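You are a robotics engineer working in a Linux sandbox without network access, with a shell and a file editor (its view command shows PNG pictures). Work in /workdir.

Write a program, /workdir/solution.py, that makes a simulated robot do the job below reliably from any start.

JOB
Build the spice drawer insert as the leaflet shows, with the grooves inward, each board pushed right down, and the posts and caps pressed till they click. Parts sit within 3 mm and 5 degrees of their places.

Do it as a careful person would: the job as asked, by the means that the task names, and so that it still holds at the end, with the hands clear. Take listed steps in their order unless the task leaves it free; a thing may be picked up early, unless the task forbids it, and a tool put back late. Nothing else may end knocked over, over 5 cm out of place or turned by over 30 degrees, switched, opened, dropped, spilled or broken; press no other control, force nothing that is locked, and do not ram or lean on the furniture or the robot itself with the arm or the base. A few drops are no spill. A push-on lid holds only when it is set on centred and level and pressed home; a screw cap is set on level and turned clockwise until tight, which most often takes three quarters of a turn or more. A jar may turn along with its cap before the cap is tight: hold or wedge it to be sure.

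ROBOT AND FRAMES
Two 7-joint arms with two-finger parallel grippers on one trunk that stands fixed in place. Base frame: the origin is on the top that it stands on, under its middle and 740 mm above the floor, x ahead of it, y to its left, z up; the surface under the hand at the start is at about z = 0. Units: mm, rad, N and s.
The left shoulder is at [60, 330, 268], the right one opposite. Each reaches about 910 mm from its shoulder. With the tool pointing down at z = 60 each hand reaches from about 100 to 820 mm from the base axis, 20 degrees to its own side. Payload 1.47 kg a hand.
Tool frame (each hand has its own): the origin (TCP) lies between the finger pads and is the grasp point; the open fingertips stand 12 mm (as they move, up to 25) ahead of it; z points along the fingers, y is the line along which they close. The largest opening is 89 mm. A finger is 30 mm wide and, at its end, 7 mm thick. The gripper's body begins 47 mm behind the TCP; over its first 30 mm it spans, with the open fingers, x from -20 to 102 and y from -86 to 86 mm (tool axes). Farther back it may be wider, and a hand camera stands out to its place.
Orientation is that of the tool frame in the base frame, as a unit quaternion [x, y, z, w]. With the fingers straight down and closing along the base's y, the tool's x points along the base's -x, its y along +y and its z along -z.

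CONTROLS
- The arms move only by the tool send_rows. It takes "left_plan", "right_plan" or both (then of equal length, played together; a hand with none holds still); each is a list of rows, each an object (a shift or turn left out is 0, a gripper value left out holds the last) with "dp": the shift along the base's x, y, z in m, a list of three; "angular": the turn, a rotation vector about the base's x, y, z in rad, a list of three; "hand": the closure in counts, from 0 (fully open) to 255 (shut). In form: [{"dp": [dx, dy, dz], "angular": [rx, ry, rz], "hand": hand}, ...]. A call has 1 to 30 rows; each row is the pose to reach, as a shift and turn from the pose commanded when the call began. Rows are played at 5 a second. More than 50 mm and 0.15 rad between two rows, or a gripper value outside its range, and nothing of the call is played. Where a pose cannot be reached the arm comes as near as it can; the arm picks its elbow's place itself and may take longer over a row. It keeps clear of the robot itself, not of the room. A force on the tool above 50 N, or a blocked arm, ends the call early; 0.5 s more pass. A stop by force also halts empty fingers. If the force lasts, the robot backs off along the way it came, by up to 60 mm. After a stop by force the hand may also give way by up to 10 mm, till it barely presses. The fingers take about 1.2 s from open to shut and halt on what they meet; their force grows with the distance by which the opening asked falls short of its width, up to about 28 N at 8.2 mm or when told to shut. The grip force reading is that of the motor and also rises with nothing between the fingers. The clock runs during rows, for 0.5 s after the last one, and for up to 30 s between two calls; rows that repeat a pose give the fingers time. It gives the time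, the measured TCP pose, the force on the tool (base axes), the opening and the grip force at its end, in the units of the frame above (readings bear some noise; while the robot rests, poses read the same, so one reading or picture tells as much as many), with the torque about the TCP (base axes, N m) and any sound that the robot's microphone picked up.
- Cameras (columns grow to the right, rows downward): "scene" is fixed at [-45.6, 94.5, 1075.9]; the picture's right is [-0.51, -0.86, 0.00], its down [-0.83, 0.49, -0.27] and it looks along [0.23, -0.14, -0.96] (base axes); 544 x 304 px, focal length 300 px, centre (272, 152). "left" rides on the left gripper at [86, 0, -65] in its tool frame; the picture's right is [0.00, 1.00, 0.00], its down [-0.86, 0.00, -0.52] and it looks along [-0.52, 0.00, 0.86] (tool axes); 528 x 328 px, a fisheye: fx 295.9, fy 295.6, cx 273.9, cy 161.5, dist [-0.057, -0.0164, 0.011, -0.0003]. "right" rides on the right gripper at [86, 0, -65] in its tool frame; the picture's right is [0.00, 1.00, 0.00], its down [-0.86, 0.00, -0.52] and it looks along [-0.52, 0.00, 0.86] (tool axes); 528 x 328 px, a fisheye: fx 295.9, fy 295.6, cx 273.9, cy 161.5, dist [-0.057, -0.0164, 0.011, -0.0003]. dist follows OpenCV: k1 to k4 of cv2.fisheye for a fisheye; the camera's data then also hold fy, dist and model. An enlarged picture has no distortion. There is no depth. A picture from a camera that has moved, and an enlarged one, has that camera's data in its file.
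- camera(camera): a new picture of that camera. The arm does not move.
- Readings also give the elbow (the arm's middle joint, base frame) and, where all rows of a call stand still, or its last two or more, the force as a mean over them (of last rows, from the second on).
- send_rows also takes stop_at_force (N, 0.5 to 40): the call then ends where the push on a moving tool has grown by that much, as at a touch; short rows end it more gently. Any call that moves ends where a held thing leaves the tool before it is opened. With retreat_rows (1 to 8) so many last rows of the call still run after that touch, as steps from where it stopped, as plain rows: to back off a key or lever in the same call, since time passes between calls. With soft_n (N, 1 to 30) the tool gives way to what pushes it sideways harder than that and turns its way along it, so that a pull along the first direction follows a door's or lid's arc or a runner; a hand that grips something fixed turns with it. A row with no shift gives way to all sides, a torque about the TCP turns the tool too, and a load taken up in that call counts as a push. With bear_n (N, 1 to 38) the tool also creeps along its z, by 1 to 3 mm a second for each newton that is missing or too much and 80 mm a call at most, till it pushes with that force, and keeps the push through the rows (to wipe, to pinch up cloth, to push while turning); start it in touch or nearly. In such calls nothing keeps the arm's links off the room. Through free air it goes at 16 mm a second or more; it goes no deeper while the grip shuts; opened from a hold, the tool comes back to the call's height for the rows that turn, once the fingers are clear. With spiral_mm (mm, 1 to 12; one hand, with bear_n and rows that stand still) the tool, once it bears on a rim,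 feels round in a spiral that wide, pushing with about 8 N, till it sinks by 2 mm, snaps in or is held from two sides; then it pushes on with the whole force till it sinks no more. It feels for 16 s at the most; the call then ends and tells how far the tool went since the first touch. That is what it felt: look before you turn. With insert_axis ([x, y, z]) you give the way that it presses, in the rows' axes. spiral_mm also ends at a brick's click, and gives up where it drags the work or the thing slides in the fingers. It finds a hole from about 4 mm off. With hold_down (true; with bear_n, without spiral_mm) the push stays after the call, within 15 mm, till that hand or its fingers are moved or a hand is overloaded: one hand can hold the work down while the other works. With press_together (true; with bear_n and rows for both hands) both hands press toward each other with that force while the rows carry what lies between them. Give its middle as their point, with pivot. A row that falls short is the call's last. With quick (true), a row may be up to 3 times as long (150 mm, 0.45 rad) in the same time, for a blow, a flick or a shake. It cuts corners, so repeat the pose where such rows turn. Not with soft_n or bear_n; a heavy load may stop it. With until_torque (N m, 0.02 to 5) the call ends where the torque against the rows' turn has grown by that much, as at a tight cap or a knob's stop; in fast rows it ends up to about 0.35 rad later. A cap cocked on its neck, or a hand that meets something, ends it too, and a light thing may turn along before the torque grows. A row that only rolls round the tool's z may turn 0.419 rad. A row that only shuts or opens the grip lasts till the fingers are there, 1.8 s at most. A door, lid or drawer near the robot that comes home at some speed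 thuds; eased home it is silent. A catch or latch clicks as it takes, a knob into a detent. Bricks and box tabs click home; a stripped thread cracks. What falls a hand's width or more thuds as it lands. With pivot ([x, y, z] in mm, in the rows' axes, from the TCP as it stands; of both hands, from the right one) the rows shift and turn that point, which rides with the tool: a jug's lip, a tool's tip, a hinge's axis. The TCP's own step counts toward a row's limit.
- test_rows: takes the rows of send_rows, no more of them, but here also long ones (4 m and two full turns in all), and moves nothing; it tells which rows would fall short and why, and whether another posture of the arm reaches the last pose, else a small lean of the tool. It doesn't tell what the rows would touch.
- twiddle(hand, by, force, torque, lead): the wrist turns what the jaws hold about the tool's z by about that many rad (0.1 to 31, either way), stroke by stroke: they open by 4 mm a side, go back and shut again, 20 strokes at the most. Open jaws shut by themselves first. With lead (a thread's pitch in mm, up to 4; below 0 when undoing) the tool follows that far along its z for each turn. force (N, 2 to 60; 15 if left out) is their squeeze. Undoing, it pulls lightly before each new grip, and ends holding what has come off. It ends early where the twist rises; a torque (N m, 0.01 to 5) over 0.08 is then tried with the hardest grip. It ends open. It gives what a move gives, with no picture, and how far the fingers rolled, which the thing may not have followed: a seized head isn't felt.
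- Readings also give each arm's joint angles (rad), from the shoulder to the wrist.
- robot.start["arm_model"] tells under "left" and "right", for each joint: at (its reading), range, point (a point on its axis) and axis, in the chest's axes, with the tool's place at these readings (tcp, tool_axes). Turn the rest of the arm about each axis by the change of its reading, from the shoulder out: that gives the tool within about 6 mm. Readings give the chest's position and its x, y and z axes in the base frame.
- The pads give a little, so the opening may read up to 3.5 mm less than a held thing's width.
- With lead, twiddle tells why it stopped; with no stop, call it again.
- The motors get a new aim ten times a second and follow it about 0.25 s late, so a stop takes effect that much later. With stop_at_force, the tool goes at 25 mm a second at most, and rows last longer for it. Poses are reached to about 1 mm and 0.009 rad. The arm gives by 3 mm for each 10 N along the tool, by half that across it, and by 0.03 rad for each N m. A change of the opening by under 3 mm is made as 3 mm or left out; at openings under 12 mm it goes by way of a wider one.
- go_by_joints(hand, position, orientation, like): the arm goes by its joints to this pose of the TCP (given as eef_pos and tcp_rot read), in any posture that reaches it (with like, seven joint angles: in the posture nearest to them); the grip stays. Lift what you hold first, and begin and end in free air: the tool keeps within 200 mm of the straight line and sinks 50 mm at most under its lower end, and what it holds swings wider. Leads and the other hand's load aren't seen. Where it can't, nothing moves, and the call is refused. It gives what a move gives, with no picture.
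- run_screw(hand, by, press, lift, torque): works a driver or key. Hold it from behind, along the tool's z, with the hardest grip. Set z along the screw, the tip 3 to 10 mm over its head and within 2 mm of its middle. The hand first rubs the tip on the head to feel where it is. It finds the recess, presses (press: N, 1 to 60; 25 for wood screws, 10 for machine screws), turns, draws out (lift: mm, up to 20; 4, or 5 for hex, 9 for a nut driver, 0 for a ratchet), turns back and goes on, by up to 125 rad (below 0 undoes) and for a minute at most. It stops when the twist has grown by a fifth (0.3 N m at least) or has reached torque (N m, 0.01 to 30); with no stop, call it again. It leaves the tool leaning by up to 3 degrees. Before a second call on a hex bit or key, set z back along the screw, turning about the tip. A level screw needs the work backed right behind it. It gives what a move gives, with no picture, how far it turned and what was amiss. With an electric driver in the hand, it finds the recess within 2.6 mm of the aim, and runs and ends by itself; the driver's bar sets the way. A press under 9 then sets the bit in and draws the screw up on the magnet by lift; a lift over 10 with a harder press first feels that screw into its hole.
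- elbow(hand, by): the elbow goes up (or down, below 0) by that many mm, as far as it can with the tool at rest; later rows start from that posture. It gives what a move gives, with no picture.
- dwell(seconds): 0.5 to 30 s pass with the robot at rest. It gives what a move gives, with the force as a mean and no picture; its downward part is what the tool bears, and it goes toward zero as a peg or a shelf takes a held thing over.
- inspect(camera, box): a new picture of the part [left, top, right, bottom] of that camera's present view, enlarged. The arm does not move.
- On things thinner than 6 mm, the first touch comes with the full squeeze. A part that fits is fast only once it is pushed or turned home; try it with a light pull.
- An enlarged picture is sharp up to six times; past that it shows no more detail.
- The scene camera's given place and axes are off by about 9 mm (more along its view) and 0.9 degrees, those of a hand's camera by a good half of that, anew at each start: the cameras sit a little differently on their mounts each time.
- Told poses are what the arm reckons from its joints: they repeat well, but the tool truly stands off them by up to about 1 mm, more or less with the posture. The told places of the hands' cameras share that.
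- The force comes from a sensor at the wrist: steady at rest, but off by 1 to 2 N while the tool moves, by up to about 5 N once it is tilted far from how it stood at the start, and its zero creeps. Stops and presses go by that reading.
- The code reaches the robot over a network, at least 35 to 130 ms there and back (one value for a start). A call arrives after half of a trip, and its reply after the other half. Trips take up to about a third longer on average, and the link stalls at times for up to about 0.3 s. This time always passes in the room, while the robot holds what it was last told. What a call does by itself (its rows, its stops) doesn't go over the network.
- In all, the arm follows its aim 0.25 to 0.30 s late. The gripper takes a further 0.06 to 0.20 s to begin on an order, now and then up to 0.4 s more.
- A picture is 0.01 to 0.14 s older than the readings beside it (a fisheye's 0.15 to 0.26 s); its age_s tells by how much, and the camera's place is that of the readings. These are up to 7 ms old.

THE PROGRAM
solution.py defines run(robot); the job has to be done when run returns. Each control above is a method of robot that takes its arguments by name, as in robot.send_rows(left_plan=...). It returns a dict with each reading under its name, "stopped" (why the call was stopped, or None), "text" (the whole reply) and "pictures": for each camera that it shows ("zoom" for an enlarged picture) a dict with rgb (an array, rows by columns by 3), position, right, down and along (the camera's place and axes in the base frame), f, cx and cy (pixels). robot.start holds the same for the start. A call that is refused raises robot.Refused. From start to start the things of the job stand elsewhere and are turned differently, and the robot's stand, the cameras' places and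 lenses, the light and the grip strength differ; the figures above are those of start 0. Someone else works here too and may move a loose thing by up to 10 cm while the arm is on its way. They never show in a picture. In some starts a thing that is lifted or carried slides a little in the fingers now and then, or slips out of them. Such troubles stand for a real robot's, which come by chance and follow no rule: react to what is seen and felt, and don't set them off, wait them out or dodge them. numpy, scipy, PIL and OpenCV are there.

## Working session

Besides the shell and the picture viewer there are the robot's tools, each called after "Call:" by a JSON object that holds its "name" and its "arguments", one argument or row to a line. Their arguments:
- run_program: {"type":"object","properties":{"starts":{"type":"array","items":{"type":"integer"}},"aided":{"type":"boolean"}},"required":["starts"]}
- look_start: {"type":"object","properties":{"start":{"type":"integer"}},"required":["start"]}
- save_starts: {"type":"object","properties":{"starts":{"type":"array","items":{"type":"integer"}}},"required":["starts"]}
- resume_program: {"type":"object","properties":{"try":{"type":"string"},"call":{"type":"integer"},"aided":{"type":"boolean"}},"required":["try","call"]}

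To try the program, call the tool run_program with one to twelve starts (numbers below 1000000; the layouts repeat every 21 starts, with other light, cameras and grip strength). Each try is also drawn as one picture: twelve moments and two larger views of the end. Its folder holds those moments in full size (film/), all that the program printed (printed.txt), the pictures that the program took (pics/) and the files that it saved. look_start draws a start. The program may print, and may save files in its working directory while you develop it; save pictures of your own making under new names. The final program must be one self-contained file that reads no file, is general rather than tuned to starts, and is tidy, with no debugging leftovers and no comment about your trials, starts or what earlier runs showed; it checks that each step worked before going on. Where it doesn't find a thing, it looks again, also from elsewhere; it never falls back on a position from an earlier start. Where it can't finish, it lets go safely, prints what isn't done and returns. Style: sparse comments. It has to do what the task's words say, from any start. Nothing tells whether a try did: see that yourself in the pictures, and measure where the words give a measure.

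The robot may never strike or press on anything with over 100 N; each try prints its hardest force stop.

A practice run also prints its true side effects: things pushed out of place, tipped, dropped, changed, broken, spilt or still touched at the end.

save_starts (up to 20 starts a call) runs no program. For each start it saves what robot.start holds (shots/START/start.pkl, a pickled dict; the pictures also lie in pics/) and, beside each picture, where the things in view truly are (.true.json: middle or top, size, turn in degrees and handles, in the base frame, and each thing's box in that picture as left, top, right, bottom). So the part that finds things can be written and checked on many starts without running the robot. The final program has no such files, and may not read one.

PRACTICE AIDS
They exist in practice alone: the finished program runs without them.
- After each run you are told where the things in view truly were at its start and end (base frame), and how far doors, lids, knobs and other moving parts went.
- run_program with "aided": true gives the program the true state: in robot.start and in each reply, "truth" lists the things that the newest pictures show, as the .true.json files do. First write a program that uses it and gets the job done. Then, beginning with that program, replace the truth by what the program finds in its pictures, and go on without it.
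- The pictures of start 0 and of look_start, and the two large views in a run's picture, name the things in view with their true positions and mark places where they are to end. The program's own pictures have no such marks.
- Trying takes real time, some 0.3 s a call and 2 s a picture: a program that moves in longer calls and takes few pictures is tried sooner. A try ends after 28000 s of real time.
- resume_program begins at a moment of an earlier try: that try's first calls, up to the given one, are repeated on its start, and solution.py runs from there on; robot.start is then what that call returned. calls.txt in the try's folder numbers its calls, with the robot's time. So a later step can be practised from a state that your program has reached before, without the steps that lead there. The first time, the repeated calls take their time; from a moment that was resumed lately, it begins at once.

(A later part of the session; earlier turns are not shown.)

```bash
cd /workdir && sed -n 1,480p src/f_job.py
```

```text
# ---------------------------------------------------------------- the bench

OPEN, SAG, HOVER = 89, 12, 60
POSTURE = (0, -0.4, 0, 2.0, 0, 1.5, -1.57)
SURVEY = {'right': [((310, -180, 440), -90, 24), ((335, 75, 370), -90, 24), ((300, -445, 350), -90, 24),
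                    ((440, -510, 400), -100, 8), ((140, -590, 400), -160, 24)],
          'left': [((150, 160, 420), 70, 24), ((440, 190, 420), 90, 24)]}
CALIBRATION = {'right': [((70, -90, 300), -60, 30), ((-60, -10, 290), -25, 0), ((0, 130, 300), -90, 0),
                         ((0, 80, 230), -100, 35), ((110, 0, 260), -175, 0), ((60, 20, 210), -100, 35)],
               'left': [((-40, 110, 300), 20, 20), ((0, 60, 240), 90, 35), ((-20, 130, 300), -90, 0),
                        ((90, 20, 280), 170, 10)]}
RING_VIEWS = (-60, 50), (-60, 0), (0, 0), (60, 0), (60, 50), (0, 45)
HAUNTS = (340, -470), (360, 130), (230, 250), (60, 130), (90, -160), (130, -590)


class Bench:
    """Knows where things are, and moves the hands among them."""

    def __init__(self, robot):
        self.arms = self.left, self.right = Arm(robot, 'left'), Arm(robot, 'right')
        self.ground = ground_heights(self.arms)
        self.base, self.loose, self.fitted, self.trail = None, [], [], []

    def busy(self):
        return next((arm for arm in self.arms if arm.load), None)

    def boxes(self, base=None, but=None):
        base = self.base if base is None else base
        return [b for things, T in ((self.loose, np.eye(4)), (self.fitted, base)) for thing in things if thing is not but for b in thing.boxes(T)]

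    def solids(self, but=None):
        return [] if self.base is None else self.boxes(but=but) + posed(self.base, BASE_BODY)

    def relief(self, but=None):
        return Relief(self.ground, self.solids(but))

    def go(self, arm, T, hand=None):
        """Takes a hand, with what it holds, over everything to the pose."""
        self.park(self.arms[arm is self.left])
        if not self.travel(arm, T, hand):
            self.home(arm)
            if not self.travel(arm, T, hand):
                raise Trouble('there is no clear way')

    def above(self, arm, T, height, hand, least):
        """Takes a hand over the pose: to the height and opening that are wished, or else to those that were tested."""
        self.park(self.arms[arm is self.left])
        if not self.travel(arm, moved(T, dz=height), hand):
            self.go(arm, moved(T, dz=HOVER), least)

    def travel(self, arm, T, hand=None, relief=None):
        path = self.way(arm, T, max(arm.width, hand or 0), arm.load, relief or self.relief())
        if not path:
            return False
        arm.parked = False
        try:
            arm.follow(path, hand=hand)
        except Short:
            return False
        arm.lift_elbow()
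        return True

    def way(self, arm, T, opening, load, relief, lead=(), then=()):
        """A clear path to the pose that the arm can follow, between a lead and a sequel if they are given, or None.

        A cap, which would roll away if it fell far, stays as low as it can.
        """
        A, low = lead[-1] if lead else arm.aim, load and load.kind is CAP
        load = skin(load.boxes(), 6) if load else np.zeros((0, 3))
        wide = [at_height(arm.outward(Q, 340), max(Q[2, 3], 200)) for Q in (A, T)]
        ahead = [at_height(moved(Q, dx=max(0, 240 - Q[0, 3])), max(Q[2, 3], 150)) for Q in (A, T)]
        for via, delay in (([], 0), (wide, 0), ([], 0.3), (wide, 0.4), (ahead, 0))[:4 + (min(A[0, 3], T[0, 3]) < 150)]:
            poses = [Q for a, b in zip([A] + via, via + [T]) for Q in arm.swing(a, b, delay)]
            if low and not via:
                poses[:-1] = [at_height(Q, min(Q[2, 3], A[2, 3])) for Q in poses[:-1]]
            path = relief.over(poses, [np.r_[arm.points(Q, opening), apply(moved(Q, dz=-SAG), load)] for Q in poses])
            if path:
                verdict = arm.reaches([*lead, *thinned(path, 30 - len(lead) - len(then)), *then], opening)
                if verdict is not None:
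                    return path if verdict else None
        return None

    def approach(self, arm, T, opening, load, relief, lead=()):
        """A few poses that lead over to the pose, down to it and up again, or None if the arm has no leeway there."""
        inward = (arm.shoulder - T[:3, 3]) * (1, 1, 0)
        then = [moved(T, *(4 * inward / norm(inward) - (0, 0, 2))), moved(T, dz=HOVER)]
        path = self.way(arm, then[-1], opening, load, relief, lead, then)
        return path and thinned(path, 10) + then

    def home(self, arm):
        """Takes the arm to its usual posture, high above the table."""
        T = frame((360, 200 * arm.side, 330) if arm.load else (330, 330 * arm.side, 360), wrist(90 * arm.side))
        if not self.travel(arm, T):
            arm.rise(T[2, 3] - arm.aim[2, 3])
        arm.parked = False
        arm.jump(T, POSTURE)

    def park(self, arm):
        if not arm.parked:
            T = frame((290, 510 * arm.side, 330), wrist(130 * arm.side))
            if not self.travel(arm, T) or arm.wound():
                self.home(arm)
                self.travel(arm, T)
            arm.parked = True

    def wake(self):
        for arm in self.arms:
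            x, y, _ = arm.pose[:3, 3]
            arm.follow([frame((min(x, 380), y, 370), arm.pose[:3, :3])], 45, hand=OPEN)
        for arm in self.arms:
            arm.jump(frame((330, 330 * arm.side, 350), wrist(90 * arm.side)), POSTURE)

    def visit(self, arm, T, relief):
        """Takes the hand to the pose if it can be there."""
        hand = None if arm.load else OPEN
        return arm.strain(T) + relief.crowding(arm.points(T, OPEN)) < np.inf and self.travel(arm, T, hand, relief)

    def tour(self, arm, poses, insist=False):
        """Pictures from those of the poses that the arm can take, if it is to insist also by way of its home."""
        views, relief = [], self.relief()
        self.park(self.arms[arm is self.left])
        if arm.wound():
            self.home(arm)
        for T in poses:
            there = self.visit(arm, T, relief)
            if insist and not there:
                self.home(arm)
                there = self.visit(arm, T, relief)
            if there:
                views.append(arm.look().without(arm.load))
            else:
                log('skipped view', T[:3, 3], relief.crowding(arm.points(T, OPEN)))
        return views

    def survey(self, turn):
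        return [view for arm in (self.left, self.right) for view in self.tour(
            arm, [eye_pose(eye, yaw + turn, lean) for eye, yaw, lean in SURVEY[arm.name]], True)]

    def get_to_know(self, turn):
        """Finds the base, learns how the cameras sit, maps the table and finds the parts."""
        views = self.survey(turn)
        self.base = next((T for T in map(spot_base, views[2:] + views[:2]) if T is not None), None)
        if self.base is None:
            raise Lost('the base was not found')
        self.ground, self.loose = ground_heights(self.arms, views, self.base), []
        for arm in (self.left, self.right):
            poses = [eye_pose(self.base[:3, 3] + offset, yaw, lean) for offset, yaw, lean in CALIBRATION[arm.name]]
            more = self.tour(arm, poses)
            base, share = fit(more, BASE_EDGES, self.base, (0, 1, 2, 5), (14, 11, 8, 5, 3, 2, 1.2, 1.2), camera=arm.camera)
            log('cal', arm.name, len(more), base[:3, 3], round(yaw_of(base), 2), round(share, 2), arm.camera.mount)
            if share < 0.85 or len(more) < 3:
                arm.camera.mount = np.zeros(6)
                raise Lost('the base did not show clearly')
            self.base = base
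        self.ground = ground_heights(self.arms, views, self.base)
        self.note(views, BOARDS)
        log('loose', sorted(collections.Counter(t.kind.name + t.kind.__class__.__name__[0] for t in self.loose).items()))

    def ring(self, point, turn):
        """Pictures of a place from several sides."""
        arm = self.left if point[1] > 60 else self.right
        yaw = np.degrees(np.arctan2(*(arm.shoulder[:2] - point)[::-1])) + turn
        return self.tour(arm, [view_pose((*point, 30), 310, yaw + side, lean) for side, lean in RING_VIEWS])

    def overlook(self, arm, turn):
        """Pictures of the base."""
        poses = [view_pose(self.base[:3, 3], 340, yaw * arm.side + turn, lean) for yaw, lean in ((100, 24), (70, 10), (160, 10))]
        return self.tour(arm, poses, True)

    def missing(self):
        wanted = collections.Counter(kind.name for kind, _ in STEPS[len(self.fitted):])
        return wanted - collections.Counter(thing.kind.name for thing in self.loose)

    def take_stock(self, turn):
        """Looks over the table again for the base and the loose parts, and for missing ones first where things went wrong."""
        if self.busy():
            return self.find_base(self.overlook(self.busy(), turn))
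        views = self.survey(turn)
        self.find_base(views)
        self.loose = [thing for thing in self.loose if thing.kind in BOARDS]
        self.note(views)
        for place in (*self.trail, self.base[:2, 3], *HAUNTS):
            if not self.missing():
                break
            log('missing', dict(self.missing()), place)
            views += self.ring(place, turn)
            self.note(views)
            while self.seek(views):
                self.note(views)
        log('loose', sorted(collections.Counter(t.kind.name + t.kind.__class__.__name__[0] for t in self.loose).items()))

    def seek(self, views):
        """Looks for a missing board in any attitude; True if one was found."""
        boards = [board for board in BOARDS if board.name in self.missing()]
        if not boards:
            return False
        traces = [Traces(view, self.solids()) for view in views]
        edges = spot_edges(traces, self.relief())
        found = [(*Slab(board).spot(traces, edges), board) for board in boards]
        found += [(0.4, thing.pose, thing.kind) for view in views[::-1]
                  for thing in spot_boards(view, self.base, self.solids(), [board for board in boards if board.grooves])]
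        rating, T, board = max(found, key=lambda f: f[0])
        if rating > 0.34:
            P = skin(posed(T, board.body), 6)
            sunk = self.base[2, 3] * within(self.base, P, 146, 106) - P[:, 2]
            self.loose.append(astray(board, moved(T, dz=np.clip(sunk.max(), 0, 4))))
            log('found', board.name, round(rating, 2), (T @ board.body[0][0])[:3, 3], round(yaw_of(T)), 'tilt', round(np.degrees(np.arccos(T[2, 2]))), data=_state(self))
        return rating > 0.34

    def fit_base(self, views, T, reaches):
        """How well the views show the base and its fitted sides near that pose, and where."""
        outline = copy.copy(BASE_EDGES)
        for thing in self.fitted:
            if thing.kind in (LONG_SIDE, SHORT_SIDE):
                outline.join(thing.kind.sparse, thing.pose)
        return fit(views, outline, T, LEVEL, reaches, posed(frame((0, 0, -1)), self.boxes(T)))[::-1]

    def find_base(self, views):
        views, found = [view for view in views if view.camera is views[-1].camera], []
        spotted = [spot_base(view, len(self.fitted) > 6) for view in views[:4]]
        spotted = [at_height(T, self.base[2, 3]) @ flat(0, 0, 180 * (abs(wrap(yaw_of(T) - yaw_of(self.base))) > 90))
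                   for T in spotted if T is not None]
        for shift in ((0, 0, 0), *itertools.product((14, -14), (14, -14), (4, -4))):
            for T in [self.base] + spotted:
                found.append(self.fit_base(views, self.fit_base(views, T @ flat(*shift), (12, 8, 5))[1], (5, 3, 2, 1.2)))
            share, T = max(found, key=lambda f: f[0])
            if share > 0.75:
                break
        log('base', gap(self.base, T)[0], round(yaw_of(T) - yaw_of(self.base), 1), [round(f[0], 2) for f in found])
        if share < 0.55:
            raise Lost('the base was not found')
        self.base = T

    def floor(self, kind, T):
        """The height of what a post or cap rests on there."""
        if within(self.base, T[:3, 3], 150, 110):
            return self.base[2, 3]
        return 1.0 if kind is STANDING and self.ground_at(T, 16) > 0 else 0.0

    def inland(self, point, shift):
        """Whether the shift keeps the point well on the table, or takes it away from the edge."""
        ends = [np.clip(point[:2] + t * shift[:2], (-20, TABLE[2]), (TABLE[1] - 40, TABLE[3] - 40)) for t in (0, 1)]
        before, after = norm(point[:2] + np.outer((0, 1), shift[:2]) - ends)
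        return after == 0 or after < before - 10

    def ground_at(self, T, reach):
        (x, y), n = np.round((T[:2, 3] - ROOM[::2]) / 2).astype(int), reach // 2
        return self.ground[y - n:y + n + 1, x - n:x + n + 1].max()

    def note(self, views, boards=()):
        """Lists the loose posts and caps anew, and upright boards of the given kinds."""
        self.loose, found = [thing for thing in self.loose if not isinstance(thing.kind, Small)], []
        known = [b for thing in self.fitted for b in thing.boxes(self.base)]
        for view in views:
            found += [(2 + thing.kind.length / 1000 - norm(thing.pose[:2, 3] - view.eye[:2]) / 10000, thing)
                      for thing in spot_boards(view, self.base, known, boards)]
            if view.smalls is None:
                view.smalls = [(score, kind, T) for kind in (LYING, STANDING, CAP) for score, T in kind.spot(view, view.area)]
            found += [(score - norm(T[:2, 3] - view.eye[:2]) / 1000, Thing(kind, at_height(T, self.floor(kind, T))))
                      for score, kind, T in view.smalls if not hidden(view.eye, apply(T, (0, 0, kind.top)), known + NECK, 3)]
        for _, thing in sorted(found, key=lambda f: -f[0]):
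            P = skin([(B, half * 0.7) for B, half in thing.boxes()], 8)
            if ((thing.kind not in BOARDS or thing.kind.name in self.missing()) and 0 <= self.ground_at(thing.pose, 8) <= 20
                    and not inside(P, self.boxes(), 3).any()):
                self.loose.append(thing)

    def track(self, view):
        """Measures the base anew, if enough of it is in view; False where it is not in its place."""
        if view.shows(apply(self.base, BASE_EDGES.P)).sum() < 60:
            log('track: not in view')
            return True
        starts = [(0, 0, 6), (0, 0, 2), (3, 0, 3), (-3, 0, 3), (0, 3, 3), (0, -3, 3)]
        share, base = max((self.fit_base([view], self.base @ flat(x, y), (reach, min(reach, 3), 1.5, 1.2)) for x, y, reach in starts),
                          key=lambda f: f[0])
        log('track', gap(self.base, base)[0], round(yaw_of(base) - yaw_of(self.base), 2), round(share, 2))
        if share > 0.45:
            self.base = base
        return share > 0.45

    def examine(self, arm, thing):
        """The pose of a part that is about where it is listed, or None."""
        view, kind, T = arm.look(), thing.kind, thing.pose
        if isinstance(kind, Fallen):
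            return kind.measure(view, T, self.solids(but=thing))
        if kind in BOARDS:
            seen = kind.measure(view, T)
            return kind.spot(view, T) if seen is None else seen
        zoom = arm.zoom(view, kind.corners(T, 8))
        if zoom is None:
            return None
        turns = tuple(yaw_of(T) + np.arange(-12, 13, 4)) if kind is not CAP else (yaw_of(T),)
        starts = [Q for _, Q in kind.spot(zoom, around(T, 65), T[2, 3], 1, 1.0, turns) if norm(gap(T, Q)[0]) < 12]
        seen = next((Q for Q in (kind.measure(zoom, Q) for Q in starts + [T]) if Q is not None), None)
        log('examine', kind.name, len(starts), None if seen is None else (gap(T, seen)[0], round(wrap(yaw_of(seen) - yaw_of(T)), 1)), data=(kind.__class__.__name__, T, seen))
        return seen


# ---------------------------------------------------------------- a board into its grooves

RIM, STRIDE = 55.5, 2.4
ALONG, ACROSS, SKEW, DEPTH, DIP = np.eye(5)


class Entry:
    """Feels a tipped board into its grooves, one end after the other.

    A state tells where the first end's lower corner is (along, across, below the rim) and how the other one differs.
    """

    def __init__(self, arm, goal):
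        self.arm, self.size = arm, np.array([arm.load.kind.length / 2, 0, -arm.load.kind.height])
        self.state = -12 * (DEPTH + DIP)
        for yaw in (0, 180):
            self.held = arm.load.pose @ flat(0, 0, yaw)
            self.seat = goal @ self.held
            if arm.reaches([self.tool(self.state), self.tool(6 * DEPTH - 12 * DIP)]):
                break
        self.move(self.state)
        self.force, self.torque = arm.force, arm.torque

    def tool(self, state):
        along, across, skew, depth, dip = state
        R = Rotation.from_rotvec((0, -dip / 2 / self.size[0], -skew / 2 / self.size[0])).as_matrix()
        return self.seat @ frame(self.size + (along, across, RIM - depth), R) @ frame(-self.size) @ inv(self.held)

    def move(self, *states):
        self.state = states[-1]
        self.arm.send([self.tool(state) for state in states + states[-1:]])

    def bears(self, end):
        """The upward force on the first (1) or the other (-1) end."""
        other = self.held[:3, 3] + self.held[:3, :3] @ (self.size * (-end, 1, 1))
        moment = self.arm.torque - self.torque - np.cross(self.arm.pose[:3, :3] @ other / 1000, self.arm.force - self.force)
        return -end * moment @ self.seat[:3, 1] * 500 / self.size[0]

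    def probe(self, end, aside, down, strides):
        """Lowers an end by so many strides, trying further places to the sides as long as it comes to rest."""
        for shift in (0, 1, -2, 3, -4, 5, -6, 7, -8):
            if shift:
                lifted = self.state - 6 * down
                self.move(lifted, lifted + shift * aside, lifted + shift * aside, self.state + shift * aside)
            while self.bears(end) < 1.3:
                if strides == 0:
                    log('probe', end, self.state)
                    return True
                self.move(self.state + STRIDE * down)
                strides -= 1
            log('rests', end, self.state, round(self.bears(end), 1), round(self.bears(-end), 1))
            strides = max(strides, 1)
        return False

    def abut(self):
        """Slides the first end up to its groove's floor and eases it off again; gives where the board's middle is best."""
        while (self.force - self.arm.force) @ self.seat[:3, 0] < 1.5:
            if self.state @ ALONG > 5.5:
                raise Trouble('a board found no groove')
            self.move(self.state + 1.2 * ALONG)
        log('abut', self.state, (self.force - self.arm.force) @ self.seat[:3, :3])
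        floor, side = self.state @ ALONG, self.arm.load.kind.grooves
        self.move(self.state - (1.2 if side else 2.4) * ALONG)
        return floor - 1.2 if side else 0.3 * (floor - 4.2)

    def run(self):
        """Gives the tool's goal once both ends are in."""
        along = -1.2
        for _ in range(3):
            self.move(self.state - 12 * DEPTH, along * ALONG - 12 * (DEPTH + DIP), along * ALONG - 6 * DEPTH - 12 * DIP)
            if not self.probe(1, ACROSS, DEPTH, 5):
                along -= 2.4
                continue
            if self.bears(-1) > 1.3:
                break
            middle = self.abut()
            if self.probe(-1, SKEW, DIP, 5):
                self.move(self.state * (1 - ALONG) + middle * ALONG)
                return self.tool(self.state * (ALONG + ACROSS + SKEW) + RIM * DEPTH)
            along = self.state @ ALONG + 2
        raise Trouble('a board did not enter its grooves')


# ---------------------------------------------------------------- the job

STEPS = ([(STANDING, flat(x, y, 0, -11)) for x, y in SOCKETS]
         + [(LONG_SIDE, flat(0, y, 180 * (y > 0), 55)) for y in (95, -95)]
         + [(SHORT_SIDE, flat(x, 0, 90 * np.sign(x), 55)) for x in (135, -135)]
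         + [(LONG_DIVIDER, flat(0, y, 0, 50)) for y in (31.7, -31.7)]
         + [(SHORT_DIVIDER, flat(x, 0, 90, 50)) for x in (0, 67.5, -67.5)]
         + [(CAP, flat(x, y, 0, 56)) for x, y in SOCKETS])

TURNS = (0, 0, 0, 20, -20, 10, -10, 0, 15, -15)
RUBS = list(itertools.product((1.2, 2.2, 3.4, 4.6), (0, 180)))
HOPS = 1.2 * np.array([(1, 0), (-1, 0), (0, 1), (0, -1), (2, 0), (-2, 0), (1, 1), (-1, -1), (1, -1), (-1, 1)])

Choice = collections.namedtuple('Choice', 'cost tool part tag')


class Job(Bench):
    """Takes the parts to their seats, one by one."""

    def __init__(self, robot):
        super().__init__(robot)
        self.tried, self.ready, self.settled = collections.Counter(), False, np.eye(4)

    def ranked(self, arm, relief, items, grip, opening):
        """The items, (cost, pose of the part, tag), at which the hand fits, the cheapest first."""
        choices = [Choice(cost + arm.strain(T @ grip), T @ grip, T, tag) for cost, T, tag in items]
        choices = [c._replace(cost=c.cost + relief.crowding(arm.points(c.tool, opening))) for c in choices if c.cost < np.inf]
        return sorted((c for c in choices if c.cost < np.inf), key=lambda c: c.cost)

    def holds(self, arm, relief, sources, grasp):
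        """The ranked ways to use the grasp on one of the sources with nothing else between the jaws."""
        between = grid((-15, 16, -grasp.opening / 2, grasp.opening / 2), 3.0, tip_reach(grasp.opening) - 4)
        return [c for c in self.ranked(arm, relief, sources, grasp.pose, grasp.opening)
                if not (isinstance(c.tag.kind, Fallen) and inside(apply(c.tool, between), self.boxes(but=c.tag)).any())]

    @staticmethod
    def mark(arm, grasp):
        return arm.name, *np.round(grasp.pose[:3, 3] / 3)

    def plan(self, things, targets):
        """The arm, the thing and the grasp with which it is best taken to one of the targets, or None."""
        relief, kind, options, leads = self.relief(), things[0].kind, [], {}
        sources = [(thing.doubt, thing.pose @ turn, thing) for thing in things for turn in kind.turns]
        for arm, grasp in itertools.product(self.arms, kind.grasps):
            picks = self.holds(arm, relief, sources, grasp)
            cost = grasp.cost + kind.hands[arm.name] + 3 * self.tried[self.mark(arm, grasp)]
            options.append((cost, arm, grasp, picks, picks and self.ranked(arm, relief, targets, grasp.pose, grasp.width + 9)))
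        for _ in range(80):
            options = [option for option in options if option[3] and option[4]]
            if not options:
                break
            _c, arm, grasp, picks, places = min(options, key=lambda o: o[0] + o[3][0].cost + o[4][0].cost)
            self.park(self.arms[arm is self.left])
            if arm.wound():
                self.home(arm)
            key = picks[0].tool.tobytes() + arm.aim.tobytes()
            if key not in leads:
                leads[key] = self.approach(arm, picks[0].tool, grasp.opening, None, relief)
            if not leads[key]:
                del picks[0]
            elif not self.approach(arm, places[0].tool, grasp.width + 9, Thing(kind, inv(grasp.pose)), relief, leads[key]):
                del places[0]
            else:
                thing = picks[0].tag
                thing.pose = picks[0].part
                log('plan', arm.name, kind.name, _, np.round([_c, picks[0].cost, places[0].cost], 1), np.round(picks[0].tool[:2, 3]), np.round(wrist_angles(picks[0].tool)), np.round(wrist_angles(places[0].tool)))
                return arm, thing, grasp
        return None

    @staticmethod
    def lifted(thing):
        return [(0, moved(thing.pose, dz=80), None)]

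    def choose(self, kind, targets):
        """A plan for a part of the kind, which is first dragged into the open if need be."""
        things = [thing for thing in self.loose if thing.kind is kind]
        for k in range(3 if things else 0):
            choice = self.plan(things, targets)
            if choice:
                return choice
            awkward = (thing for thing in things if kind in (LYING, CAP) or not self.plan([thing], self.lifted(thing)))
            if k == 2 or not any(self.drag(thing) for thing in awkward):
                break
        raise Stuck(f'no {kind.name} can be taken')

    def pick(self, kind, targets):
        """Lifts a part of the kind so that it can be brought to one of the targets; gives the arm."""
        if self.busy():
            return self.busy()
        for _ in range(8):
            arm, thing, grasp = self.choose(kind, targets)
            T, mark = thing.pose @ grasp.pose, self.mark(arm, grasp)
            yaw, lean, _ = wrist_angles(T)
            self.tried[mark] += 1
            if kind is not LYING or lean > 0 or not self.visit(arm, view_pose(thing.pose[:3, 3], 190, yaw, 10), self.relief()):
                self.above(arm, T, 70 if isinstance(kind, Small) else 105, OPEN, grasp.opening)
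            expected, seen = thing.pose, self.examine(arm, thing)
            if seen is None:
                self.loose.remove(thing)
                raise Lost(f'a {kind.name} is not where it was')
```

```bash
cd /workdir && sed -n 480,960p src/f_job.py
```

```text
                raise Lost(f'a {kind.name} is not where it was')
            thing.pose, T = seen, seen @ grasp.pose
            if not near(seen, expected, 8, 12):
                self.tried[mark] -= 1
            elif self.approach(arm, T, grasp.opening, None, self.relief()):
                break
        else:
            raise Lost(f'a {kind.name} does not show clearly')
        arm.open_to(grasp.opening)
        if not near(arm.aim, T, 120, 15):
            self.go(arm, moved(T, dz=HOVER))
        self.loose.remove(thing)
        self.grasp(arm, thing, grasp)
        arm.follow([moved(arm.aim, dz=30)], 8)
        return arm

    def grasp(self, arm, thing, grasp, **options):
        """Goes down on the thing and shuts the fingers on it."""
        T = thing.pose @ grasp.pose
        arm.follow([moved(T, dz=42)])
        arm.follow([T], 5, stop_at_force=6)
        if not near(arm.pose, T, 3, 2):
            raise Lost(f'the fingers met something on the way to a {thing.kind.name}')
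        pose = frame((inv(arm.pose) @ T)[:3, 3]) @ inv(grasp.pose)
        if grasp.width > 45:
            arm.open_to(grasp.width - grasp.slack - 9)
        if arm.width > grasp.width - grasp.slack - 6:
            arm.shut(**options)
        log('grip', thing.kind.name, round(grasp.width, 1), arm.width, (inv(arm.pose) @ T)[:3, 3], arm.force)
        if not -4.5 - grasp.slack < arm.width - grasp.width < 1.5 + grasp.slack:
            raise Lost(f'the fingers did not close on a {thing.kind.name}')
        arm.load = Thing(thing.kind, moved(pose, dy=-pose[1, 3]))

    def touch(self, arm, thing, points, depth, shift=(0, 0, 0)):
        """Takes the shut fingertips to a point on the thing, or up to a depth below it, with room for the shift.

        Gives the tool pose that has them at that point.
        """
        others, tips = self.relief(but=thing), []
        for (k, point), yaw, lean in itertools.product(enumerate(points), range(0, 360, 15), (0, 10, -10, 20, -20)):
            T = frame(point, wrist(yaw, lean)) @ frame((14 * np.sign(lean), 0, -TIP))
            if arm.strain(T) < np.inf:
                P = arm.points(T, 0)
                tips.append((k / 2 + abs(lean) / 4 + others.crowding(P) + others.crowding(P + shift), moved(T, dz=8), T))
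        goal = self.hover(arm, tips, np.eye(4), 0, 35, 0).tag
        arm.shut()
        self.lower(arm, moved(goal, dz=-depth), 4)
        return goal

    def ways_out(self, thing, headings, lengths):
        """The shifts, by their headings from the thing's own, that nothing blocks; first those after which it is best taken.

        A lying post would roll if it went far to the side.
        """
        kind, relief, P, ways = thing.kind, self.relief(but=thing), skin(thing.boxes(), 6) + (0, 0, 2), []
        for heading, length in itertools.product(headings, lengths):
            shift = rot('z', yaw_of(thing.pose) + heading) @ (length, 0, 0)
            blocked = [(relief.depths(P + t * shift, 2) > 0).mean() for t in (0, 0.4, 0.7, 1)]
            rolls = kind is LYING and length * abs(np.sin(np.radians(heading))) > 31
            if max(blocked) < blocked[0] + 0.03 and not rolls and self.inland(thing.pose[:3, 3], shift):
                poses = [(0, moved(thing.pose, *shift) @ turn, thing) for turn in kind.turns[::3]]
                ease = min((choice.cost + grasp.cost for arm, grasp in itertools.product(self.arms, kind.grasps[::1 + len(kind.grasps) // 50])
                            for choice in self.holds(arm, relief, poses, grasp)), default=30)
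                room = min(self.room(thing.pose[:3, 3] + shift, relief), 150)
                ways.append((ease - room / 10 + length / 30 + 8 * self.tried['drag', heading], heading, shift))
        return [way[1:] for way in sorted(ways, key=lambda way: way[0])]

    def drag(self, thing):
        """Moves a part with the shut fingertips to where a hand can take it more easily; False if there is no such way.

        What lies flat is pulled along under them, and a board that stands or leans is pushed by its end.
        """
        kind, (middle, half) = thing.kind, thing.boxes()[0]
        pushed = not isinstance(kind, Small) and not (isinstance(kind, Fallen) and kind.flat and kind.square)
        ways = self.ways_out(thing, (0, 180), (65,)) if pushed else self.ways_out(thing, range(0, 360, 30), (25, 55, 85))
        arms = sorted(self.arms, key=lambda arm: abs(norm(middle[:3, 3] - arm.shoulder) - 480))
        for (heading, shift), arm in itertools.product(ways[:3] if self.tried['drag'] < 5 else [], arms):
            if pushed:
                points = apply(middle, [((half[0] + 22) * (1 if heading else -1), 0, z) for z in (0, -8, 8, -15, 15)])
            else:
                points = apply(thing.pose, summit(kind) + [(x * half[0], y, 0) for x in (0, 0.5, -0.5) for y in (0, 4, -4)])
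            try:
                self.touch(arm, thing, points, -2 if pushed else 10, shift * (1 + 0.1 * pushed))
            except Trouble:
                self.withdraw()
                continue
            log('drag', kind.name, thing.pose[:3, 3], pushed, heading, shift)
            self.tried.update(['drag', ('drag', heading)])
            with contextlib.suppress(Short):
                if pushed:
                    arm.follow([moved(arm.aim, *(1.1 * shift))], 5, stop_at_force=12)
                else:
                    arm.send([arm.aim] * 2, bear_n=8)
                    arm.follow([moved(arm.aim, *shift)], 4, bear_n=8)
            log('dragged', arm.pose[:3, 3], arm.force)
            arm.follow([moved(arm.aim, *(-0.05 * shift * pushed + (0, 0, 5)))])
            arm.rise(55)
            thing.pose = moved(thing.pose, *shift)
            return True
        return False

    @staticmethod
    def room(point, relief):
        """How far the point is from all that rises above a finger's reach, with low things counting as farther off."""
        P = grid(around(frame(point), 150), 6.0, point[2]).reshape(-1, 3)
        heights = relief.depths(P, 2)
        return np.min(norm(P - point) * (1 + 60 / heights.clip(1)), where=heights > 3, initial=150)

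    def hover(self, arm, targets, grip, opening, height, hand=None):
        """Takes the hand to a height above the target that suits best, and gives that choice."""
        relief = self.relief()
        self.park(self.arms[arm is self.left])
        for _ in range(2):
            choices = self.ranked(arm, relief, targets, grip, opening)
            for choice in choices[:12] + choices[12::len(choices) // 12 + 1]:
                if self.approach(arm, choice.tool, opening, arm.load, relief):
                    self.above(arm, choice.tool, height, hand, hand)
                    arm.clicked = False
                    return choice
            self.home(arm)
        raise Trouble(f'the {arm.name} hand cannot get to its place')

    def bring(self, arm, targets, height):
        arm.load.doubt = 1
        return self.hover(arm, targets, inv(arm.load.pose), arm.width + 9, height).tag

    def seats(self, kind, seat):
        return [(0, self.base @ seat @ turn, seat @ turn) for turn in kind.turns]

    def spots(self, kind, near_to, count, cork=True):
        """Free places for a part, each in twelve turns: on the cork or on the table, whichever is wished for first."""
        relief, body = self.relief(), skin(posed(kind.rest, kind.body), 8)
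        body = np.concatenate([body + (x, y, 2) for x, y in rect(18, 18)] + [body + (0, 0, 2)])
        inner = [self.base @ flat(x, y) for y in (0, 45, -45) for x in (0, 50, -50, 85, -85)]
        outer = sorted((flat(x, y) for x in range(180, 520, 40) for y in range(-660, 330, 40)), key=lambda T: norm(gap(T, near_to)[0]))
        poses = (T @ flat(0, 0, yaw) for T in (inner + outer if cork else outer + inner) for yaw in range(0, 360, 30))
        free = (T @ kind.rest for T in poses if relief.depth(apply(T, body * (1, 1, 0) + (0, 0, 2)), 2) < 0)
        return list(itertools.islice(free, count))

    def places(self, kind, near_to):
        """Targets for setting a part down as it is."""
        spots = self.spots(kind, near_to, 300, cork=isinstance(kind, Small))
        return [(k / 24, T, resting(kind, T)) for k, T in enumerate(spots)]

    def align(self, arm, seat, height):
        """Brings the load to a height above its seat, going by what the camera shows; gives the tool's final goal."""
        for _ in range(3):
            view, load = arm.look(), arm.load
            if not self.track(view.without(load)):
                raise Lost('the base is not where it was')
            if load.kind in BOARDS:
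                log('in hand', *gap(load.pose, load.kind.in_hand(view, load.pose)) * np.array([[1], [1000]]), data=(load.kind.name, load.pose))
                load.pose = load.kind.in_hand(view, load.pose)
            goal = self.base @ seat @ inv(load.pose)
            d, w = gap(arm.pose, moved(goal, dz=height))
            log('align', d, 1000 * w)
            if np.abs(d).max() > 3:
                arm.follow([at_height(goal, arm.aim[2, 3])], 15)
                if arm.follow([moved(goal, dz=height)], 5, stop_at_force=3):
                    raise Trouble(f'a {load.kind.name} met something above its seat')
                continue
            step = np.r_[d, w] * (np.abs(np.r_[d, w]) > (0.75, 0.75, 3, 0.007, 0.007, 0.0055))
            if not step.any():
                break
            arm.send([nudged(arm.aim, step)])
        return moved(arm.aim, dz=goal[2, 3] - arm.pose[2, 3])

    def lower(self, arm, goal, force):
        """Goes down toward the goal until something resists; gives the height that is left."""
        arm.follow([moved(goal, dz=-2)], 5, stop_at_force=force)
        log('lower', round(arm.pose[2, 3] - goal[2, 3], 1), arm.force, arm.torque, arm.clicked)
        return arm.pose[2, 3] - goal[2, 3]

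    def rub(self, arm, middle, radius, start):
        """Rubs the load round a circle on what it rests on."""
        middle = at_height(middle, arm.pose[2, 3] - 3)
        arm.send([middle] + [moved(middle, *(rot('z', start + a) @ (radius, 0, 0))) for a in range(0, 361, 30)] + [middle])
        log('rub', radius, round(middle[2, 3] + 3 - arm.pose[2, 3], 1), arm.force)

    def sink(self, arm, kind, goal):
        """Lowers a post or a cap to its catch, rubbing it round in growing circles while it rests on the rim."""
        for k, (radius, start) in enumerate(RUBS):
            height = self.lower(arm, goal, 5)
            if height < kind.rim - 3.5 or arm.clicked:
                return True
            if height > kind.rim + 3:
                break
            goal = goal if k else at_height(arm.aim, goal[2, 3])
            self.rub(arm, goal, radius, start)
        return False

    def slide(self, arm, goal, axes):
        """Lowers a board in its grooves. From each ledge that it comes to rest on, it hops to the sides until it passes."""
        height, k = self.lower(arm, goal, 8), 0
        while height > 18 and k < len(HOPS):
            aside = moved(goal, *(axes[:, :2] @ HOPS[k]))
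            lifted = at_height(aside, arm.pose[2, 3] + 3)
            arm.send([at_height(arm.aim, lifted[2, 3]), lifted, lifted])
            log('hop', HOPS[k])
            ledge, height, k = height, self.lower(arm, aside, 8), k + 1
            if height < ledge - 5:
                goal, k = aside, 0
        return height <= 18

    def yielded(self, arm, dz, drift=np.zeros(2)):
        """Moves up or down a little, against a drift or a force to the side, so that what is pressed stays upright."""
        side = arm.force[:2] / 2.5 * (np.abs(arm.force[:2]) > 2) - drift * (np.abs(drift) > 1)
        arm.send([moved(arm.aim, *side.clip(-1.2, 1.2), dz)])

    def press(self, arm, force, lowest):
        """Presses down in steps up to the force, or only lightly once there has been a click."""
        start = arm.pose
        for _ in range(20):
            force = min(force, 15) if arm.clicked else force
            if arm.force[2] > force - 2 or arm.pose[2, 3] < lowest:
                break
            try:
                self.yielded(arm, -np.clip((force - arm.force[2]) / 8, 1.2, 2.2), gap(start, arm.pose)[0][:2])
            except Trouble:
                if not arm.clicked:
                    raise
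            log('press', round(arm.pose[2, 3], 1), arm.force, arm.clicked, gap(start, arm.pose)[0][:2])

    def release(self, arm, height=70):
        arm.load = None
        for _ in range(3):
            if arm.force[2] > 8:
                self.yielded(arm, (arm.force[2] - 3) / 5)
        arm.open_to(min(arm.width + 9.5, OPEN))
        arm.rise(height)

    def put_down(self, arm, targets=None):
        """Sets the load down on one of the targets, or as it is on a free place close by."""
        kind = arm.load.kind
        choice = self.hover(arm, targets or self.places(kind, arm.pose), inv(arm.load.pose), arm.width + 9, 45)
        if self.lower(arm, moved(choice.tool, dz=-18), 2.5) > 55:
            raise Trouble(f'a {kind.name} met something on its way down')
        if not isinstance(kind, Small):
            self.press(arm, 10, choice.tool[2, 3] - 20)
        if isinstance(kind, Fallen) and kind.inverted:
            self.release(arm, 12)
            arm.follow([moved(arm.aim, *(35 * arm.aim[:3, 1] + (0, 0, 12)))], 5, hand=40)
            raise Lost(f'a {kind.name} that was upside down has been laid flat')
        self.loose.append(choice.tag)
        self.release(arm)

    def hand_over(self, giver):
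        """Turns a board that is held by its edges upright in the air, where the other hand takes it by its faces."""
        taker, board, held = self.arms[giver is self.left], giver.load.kind.board, giver.load.pose @ giver.load.kind.straight
        point = np.array([390, -230 * giver.side, 220])
        out = np.degrees(np.arctan2(*(point - giver.shoulder)[1::-1]))
        self.go(giver, max((frame(point, wrist(out - roll, 0, roll)) for roll in (90, -90)), key=lambda T: (T @ held)[2, 2]))
        thing = astray(board, giver.pose @ held)
        grasps = [Grasp(abs(x) / 30, pinch((x, 0, board.height - 10), yaw, 0), board.width, 28, 1)
                  for x in np.arange(-70, 71, 10) for yaw in (0, 180) if norm(apply(thing.pose, (x, 0, 0))[:2] - point[:2]) > 58]
        try:
            giver.parked = True
            grasp = self.hover(taker, [(g.cost, thing.pose @ g.pose, g) for g in grasps], np.eye(4), 28, 110, 28).tag
        finally:
            giver.parked = False
        self.grasp(taker, thing, grasp, soft_n=4)
        giver.load = None
        giver.open_to(giver.width + 20)
        giver.follow([giver.aim @ frame((0, 0, -100))], 14)
        return taker

    def recover(self, thing):
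        """Takes up a board that lies astray and sets it down upright, or at least flat in the open."""
        kind = thing.kind
        arm = self.pick(kind, self.lifted(thing))
        if kind.flat and kind.square and arm.width > kind.board.height - 5 and self.tried['hand over'] < 3:
            self.tried['hand over'] += 1
            arm = self.hand_over(arm)
        self.put_down(arm)

    def stand_post(self):
        """Lifts a lying post and stands it on the base's cork, or lays it there if the hand cannot turn it up."""
        targets = [(k / 50, T @ LYING.upright, Thing(STANDING, T)) for k, T in enumerate(self.spots(STANDING, self.base, 36))]
        targets += [(20, T, Thing(LYING, T)) for T in self.spots(LYING, self.base, 12)]
        self.put_down(self.pick(LYING, targets), targets)

    def level(self, arm):
        """Rests a board on a flat place, which levels it in the fingers, and lets go if it has slid far in them."""
        kind = arm.load.kind
        choice = self.hover(arm, [(k / 12, T, None) for k, T in enumerate(self.spots(kind, arm.pose, 72))],
                            inv(arm.load.pose), arm.width + 9, 45)
        self.lower(arm, moved(choice.tool, dz=-6), 7)
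        for _ in range(3):
            self.press(arm, 16, choice.tool[2, 3] - 12)
        if arm.force[2] < 9:
            raise Trouble('a board did not come to rest')
        held = arm.pose @ arm.load.pose
        T = flat(held[0, 3], held[1, 3], yaw_of(held), choice.part[2, 3])
        log('levelled', round(held[2, 3] - T[2, 3], 1))
        if abs(held[2, 3] - T[2, 3]) > 6:
            self.loose.append(Thing(kind, T, doubt=-5))
            return self.release(arm)
        arm.load = Thing(kind, inv(arm.pose) @ T)
        arm.rise(20)

    @contextlib.contextmanager
    def fitting(self, arm, thing):
        """Lists the thing as fitted once it has left the fingers; one that slips out may well have dropped into its seat."""
        try:
            yield
        finally:
            if not arm.load:
                self.fitted.append(thing)

    def fit_board(self, kind, seat):
        if self.busy() and self.busy().load.doubt:
            self.level(self.busy())
        arm = self.pick(kind, self.seats(kind, seat))
        thing = Thing(kind, self.bring(arm, self.seats(kind, seat), 95), doubt=1)
        goal = self.align(arm, thing.pose, 70)
        goal = Entry(arm, goal).run()
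        with self.fitting(arm, thing):
            if not self.slide(arm, goal, (self.base @ thing.pose)[:3, :3]):
                raise Trouble(f'a {kind.name} stuck on its way down')
            self.press(arm, 14, goal[2, 3] - 4)
            thing.doubt = abs(arm.pose[2, 3] - goal[2, 3]) > 1.2 or arm.force[2] < 8
            self.release(arm)

    def fit_small(self, kind, seat):
        """Presses a post into its socket, or a cap onto its post."""
        arm = self.busy()
        if arm and arm.load.doubt:
            self.put_down(arm)
        for _ in range(4):
            if kind is STANDING and not any(thing and thing.kind is kind for thing in self.loose + [arm.load for arm in self.arms]):
                self.stand_post()
        arm = self.pick(kind, self.seats(kind, seat))
        thing = Thing(kind, self.bring(arm, self.seats(kind, seat), kind.rim + 45), doubt=3)
        with self.fitting(arm, thing):
            goal = self.align(arm, thing.pose, kind.rim + 4)
            if not self.sink(arm, kind, goal):
                raise Trouble(f'a {kind.name} did not go in')
            self.press(arm, 40, goal[2, 3] - kind.give)
            if not arm.clicked and arm.force[2] < 5:
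                raise Lost(f'a {kind.name} found no seat')
            self.release(arm)
            thing.doubt *= not arm.clicked

    def press_home(self, thing):
        """Presses a part that may not be home with the shut fingertips, which also feel whether it is there at all."""
        arm, kind, board = self.right, thing.kind, thing.kind in BOARDS
        goal = self.touch(arm, thing, apply(self.base @ thing.pose, [summit(kind)]), 0)
        seated = arm.pose[2, 3] < goal[2, 3] + 6 or not board and self.sink(arm, kind, goal)
        touched = arm.aim
        if seated:
            self.press(arm, 22 if board else 47, goal[2, 3] - 4)
        height, force = arm.pose[2, 3] - goal[2, 3], arm.force[2]
        log('home', kind.name, round(height, 1), force, arm.clicked)
        arm.follow([touched], 4)
        arm.rise(60)
        if not arm.clicked and (not seated or force < 10):
            self.tried['miss'] += 1
            if self.tried['miss'] % 2 == 0:
                self.fitted.remove(thing)
            raise Lost(f'a {kind.name} was not felt on its seat')
        if not arm.clicked and (height > 2.5 or force < (18 if board else 42)):
            raise Trouble(f'a {kind.name} is not home')
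        thing.doubt = 0 if arm.clicked else thing.doubt - 1

    def roomiest(self, arm):
        """The pose close by to which the base can slide to have its corners farthest from the arm's column, or None."""
        relief = Relief(self.ground, [b for thing in self.loose for b in thing.boxes()])
        rim = skin([box((-150, -110, 6), (150, 110, 6))], 5)
        rim = rim[~within(np.eye(4), rim, 149, 109)]

        def worth(T):
            room = norm(apply(T, np.c_[SOCKETS, np.zeros(4)])[:, :2] - arm.shoulder[:2]).min()
            return min(room, 150) - 0.1 * norm(gap(self.base, T)[0])

        def clear(T):
            return (relief.depth(apply(T, rim), 6) < 0 and relief.depth(apply(T, rim * (1, 1, 2)), 12) < 0
                    and all(relief.depth(apply(blend(self.base, T, t), rim), 2) < 0 for t in (0.5, 0.75)))

        poses = [moved(self.base, *shift) for shift in grid((-44, 45, -44, 45), 4.0, 0.0).reshape(-1, 3) if norm(shift) < 45]
        better = [T for T in poses if worth(T) > worth(self.base) + 10]
        log('room', round(worth(self.base)))
        return next(filter(clear, sorted(better, key=worth, reverse=True)), None)

    def make_room(self, arm):
        """Slides the base a little under the shut fingertips where a corner lies too close to the arm's column."""
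        goal, relief = self.roomiest(arm), self.relief()
        for _ in range(0 if goal is None else 3):
            shift, hands = gap(self.base, goal)[0], []
            if norm(shift) < 7:
                break
            for x, yaw in itertools.product((0, 35, -35), range(-180, 180, 30)):
                T = frame(apply(self.base, (x, 0, TIP + 3)), wrist(yaw))
                hands.append((abs(x) / 10 + relief.crowding(arm.points(T, 0) + shift), T, None))
            T = self.hover(arm, hands, np.eye(4), 0, 12, 0).tool
            arm.shut()
            self.lower(arm, moved(T, dz=-6), 3)
            with contextlib.suppress(Trouble):
                arm.send([arm.aim] * 3, bear_n=20)
                arm.follow([moved(arm.aim, *shift)], 3, bear_n=20)
            self.base = moved(self.base, *shift)
            arm.rise(30)
            self.find_base(self.overlook(arm, 0))
            log('slid', shift, gap(goal, self.base))
        self.settled = self.base

    def withdraw(self):
        """Lifts the hands out of whatever they were doing, the empty one first."""
        for arm in sorted(self.arms, key=lambda arm: arm.load is not None):
            if not arm.parked:
                if not arm.load:
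                    arm.open_to(min(arm.width + 10, OPEN))
                arm.rise(np.clip((170 if arm.load else 330) - arm.aim[2, 3], 5, 90))

    def persist(self, action):
        """Does the action, and after a setback looks round as need be and does it again."""
        lost = False
        for k, turn in enumerate(TURNS):
            try:
                if k:
                    self.withdraw()
                if lost or k % 3 == 0 < k and self.ready:
                    self.take_stock(turn)
                if k % 4 == 0 < k and self.busy():
                    self.put_down(self.busy())
                return action(turn)
            except Trouble as why:
                print('setback:', why)
                log('SETBACK', why)
                trouble, lost = why, isinstance(why, Lost) and self.ready
                if not isinstance(why, Stuck):
                    places = [arm.pose[:2, 3] for arm in self.arms if not arm.parked]
                    self.trail = places + [p for p in self.trail[:3] if all(norm(p - q) > 50 for q in places)]
        raise trouble

    def step(self):
        if self.fitted and self.fitted[-1].doubt:
            return self.press_home(self.fitted[-1])
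        for thing in [self.busy().load] if self.busy() else self.loose[:]:
            if isinstance(thing.kind, Fallen):
                with contextlib.suppress(Stuck):
                    return self.recover(thing)
        if not self.busy() and not near(self.base, self.settled, 15, 5):
            self.settled = self.base
            self.make_room(self.right)
        kind, seat = STEPS[len(self.fitted)]
        (self.fit_board if kind in BOARDS else self.fit_small)(kind, seat)
        self.tried.clear()

    def undone(self):
        return STEPS[sum(not thing.doubt for thing in self.fitted):]

    def build(self):
        if not self.ready:
            self.wake()
            self.persist(self.get_to_know)
        self.ready = True
        for _ in range(4 * len(STEPS)):
            if self.undone():
                self.persist(lambda _: self.step())

    def finish(self):
        """Sets down what is still held, takes the hands away and says what is left to do."""
        for action in (self.withdraw, lambda: self.busy() and self.put_down(self.busy()),
                       lambda: self.park(self.left), lambda: self.park(self.right)):
            with contextlib.suppress(Trouble):
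                action()
        left = collections.Counter(kind.name for kind, _ in self.undone())
        print('not fitted: ' + ', '.join(f'{n} x {name}' for name, n in left.items()) if left else 'the insert is built')


def run(robot):
    job = Job(robot)
    try:
        job.build()
    except Trouble as why:
        print('gave up:', why)
        log('TROUBLE', why)
    job.finish()
```

```bash
cd /workdir && cat sub.py mk.sh rs.sh exp/x_room.py exp/devwrap.py && ls runs | tail -20 && df -h . | tail -1
```

```text
def sub(f,a,b,n=1):
    f='/workdir/src/'+f; s=open(f).read(); assert s.count(a)==n,(f,a,s.count(a)); open(f,'w').write(s.replace(a,b))
def block(f,a,b,new):
    f='/workdir/src/'+f; s=open(f).read(); assert s.count(a)==1,(f,a,s.count(a)); i=s.index(a); j=s.index(b,i) if b else len(s); open(f,'w').write(s[:i]+new+s[j:])
A,B,C,D,E,F='a_core.py b_see.py c_parts.py d_arm.py e_room.py f_job.py'.split()
#!/bin/bash
cd /workdir; cat src/[a-z]*.py $@ exp/devwrap.py > solution.py; python -m py_compile solution.py; wc -l solution.py
#!/bin/bash
# rs.sh extra.py|- run:call ... : build a solution that resumes at those checkpoints
cd /workdir; x=$1; shift; [ $x = - ] && x=; python exp/mkres.py $@ && ./mk.sh $x tmp/resume.py

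def _only_room(self):
    self.make_room(self.right); raise SystemExit
_bb=Job.finish
def _st(self):
    self.make_room(self.right); self.fitted=[Thing(k,T) for k,T in STEPS]
Job.step=_st
Job.finish=lambda self: None


# ---- dev wrapper
import pickle as _pk, time as _tm
np.set_printoptions(precision=2, suppress=True, linewidth=220, legacy='1.25')
class _Rec:
    def __init__(s, robot):
        s._r=robot; s.start=robot.start; s.Refused=robot.Refused; s._f=open('calls.pkl','wb'); s._n=0; s._t=0
        s._log=open('log.txt','w'); s._d=open('data.pkl','wb'); s._truth=None
        _pk.dump(('start',{},s._pack(robot.start)),s._f)
    def _pack(s,r):
        r=dict(r); r['pictures']={k:dict(p,rgb=cv2.imencode('.png',p['rgb'])[1]) for k,p in (r.get('pictures') or {}).items()}
        return r
    def __getattr__(s,name):
        fn=getattr(s._r,name)
        def call(**kw):
            s._n+=1
            try: r=fn(**kw)
            except s.Refused as e:
                _pk.dump((name,kw,str(e)),s._f); s._f.flush(); log('refused',name,e); raise
            s._t=r.get('t',s._t); s._truth=r.get('truth') or s._truth
            if r.get('stopped') and 'as much as was asked' not in r['stopped']: log('STOP',r['stopped'])
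            for l in r['text'].split('\n'):
                if name!='test_rows' and ('heard' in l or 'leant' in l or 'out of reach' in l): log('   ',l)
            _pk.dump((name,kw,s._pack(r)),s._f); s._f.flush()
            return r
        return call
def log(*a,data=None):
    print(REC._n,'%.0fs'%REC._t,*a,file=REC._log,flush=True)
    if data is not None: _pk.dump((REC._n,a[0],data,{k:(c.mount.copy(),c.table) for k,c in _CAMS.items()}),REC._d); REC._d.flush()
_CAMS={}
_init=Arm.__init__
def _arm_init(self,robot,name): _init(self,robot,name); _CAMS[name]=self.camera
Arm.__init__=_arm_init
_run=run
def run(robot):
    global REC
    REC=_Rec(robot); t=_tm.time(); c=_tm.process_time()
    try: _run(REC)
    finally: log('real %.0f s, cpu %.0f s'%(_tm.time()-t,_tm.process_time()-c))
import base64 as _b64, zlib as _zl
_KINDS=[STANDING,LYING,CAP,*BOARDS]
def _things(l): return [(-1-BOARDS.index(t.kind.board),t.pose@t.kind.body[0][0]@inv(t.kind.board.body[0][0])) if isinstance(t.kind,Fallen) else (_KINDS.index(t.kind),t.pose) for t in l]
def _thing(k,T): return astray(BOARDS[-1-k],T) if k<0 else Thing(_KINDS[k],T)
def _state(job):
    return dict(n=REC._n,settled=job.settled,base=job.base,ground=job.ground,loose=_things(job.loose),fitted=_things(job.fitted),doubt=job.fitted[-1].doubt if job.fitted else 0,trail=job.trail,
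        arms=[dict(camera=dict(a.camera.__dict__),**{k:getattr(a,k) for k in ('offset','looks','aim','parked','pose','shoulder')}) for a in job.arms])
_step=Job.step
def _ck(self,*a):
    if not any(x.load for x in self.arms) and len(self.fitted)<len(STEPS):
        open('ck_%d.txt'%REC._n,'wb').write(_b64.b64encode(_zl.compress(_pk.dumps(_state(self)))))
    if len(self.fitted)<len(STEPS): log('STEP',len(self.fitted),STEPS[len(self.fitted)][0].name)
    return _step(self,*a)
Job.step=_ck
if 'RESUME' in globals():
    def _prep(self):
        s=_pk.loads(_zl.decompress(_b64.b64decode(RESUME[min(RESUME,key=lambda t:abs(t-REC.start.get('t',0)))]))); REC._n=s['n']
        self.base,self.ground=s['base'],s['ground']; self.settled=s.get('settled',s['base'])
        self.loose=[_thing(k,T) for k,T in s['loose']]; self.fitted=[Thing(_KINDS[k],T) for k,T in s['fitted']]
        if self.fitted: self.fitted[-1].doubt=s.get('doubt',3*(s['n']==1025))
        self.trail=s.get('trail',[])
        for a,d in zip(self.arms,s['arms']): a.camera.__dict__.update(d.pop('camera')); a.__dict__.update(d)
        _pk.dump(('skip',s['n'],None),REC._f)
    _build=Job.build
    def _b(self): _prep(self); self.ready=True; _build(self)
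    Job.build=_b
    _init2=Arm.__init__
    def _arm_init2(self,robot,name):
        robot.start.setdefault('arm_model',{k:{'point':[[0,0,0]]} for k in ('left','right')}); robot.start.setdefault('chest position',[0,0,0])
        _init2(self,robot,name)
    Arm.__init__=_arm_init2
_look=Arm.look
def _look2(arm):
    v=_look(arm); tr=REC._truth
    if arm.load and tr:
        T=v.tool@arm.load.pose; k=arm.load.kind; c=apply(T@k.body[0][0],(0,0,0))
        t=min(tr,key=lambda t:norm(np.array(t['centre'])-c)); d=np.array(t['centre'])-c
        if norm(d)<40: log('held',k.name,np.round(d@v.tool[:3,:3]).astype(int),'yaw',round(wrap(t['yaw']-yaw_of(T),90)),'tilt',t['tilt'])
    return v
Arm.look=_look2
046_start34
047_start36
048_start25
049_start42
049_start43
049_start44
049_start45
049_start46
049_start47
049_start48
049_start49
049_start50
049_start51
049_start57
049_start58
050_start50
051_start50
052_start44
053_start58
054_start50
/dev/vda        252G  7.8G   74G  10% /
```

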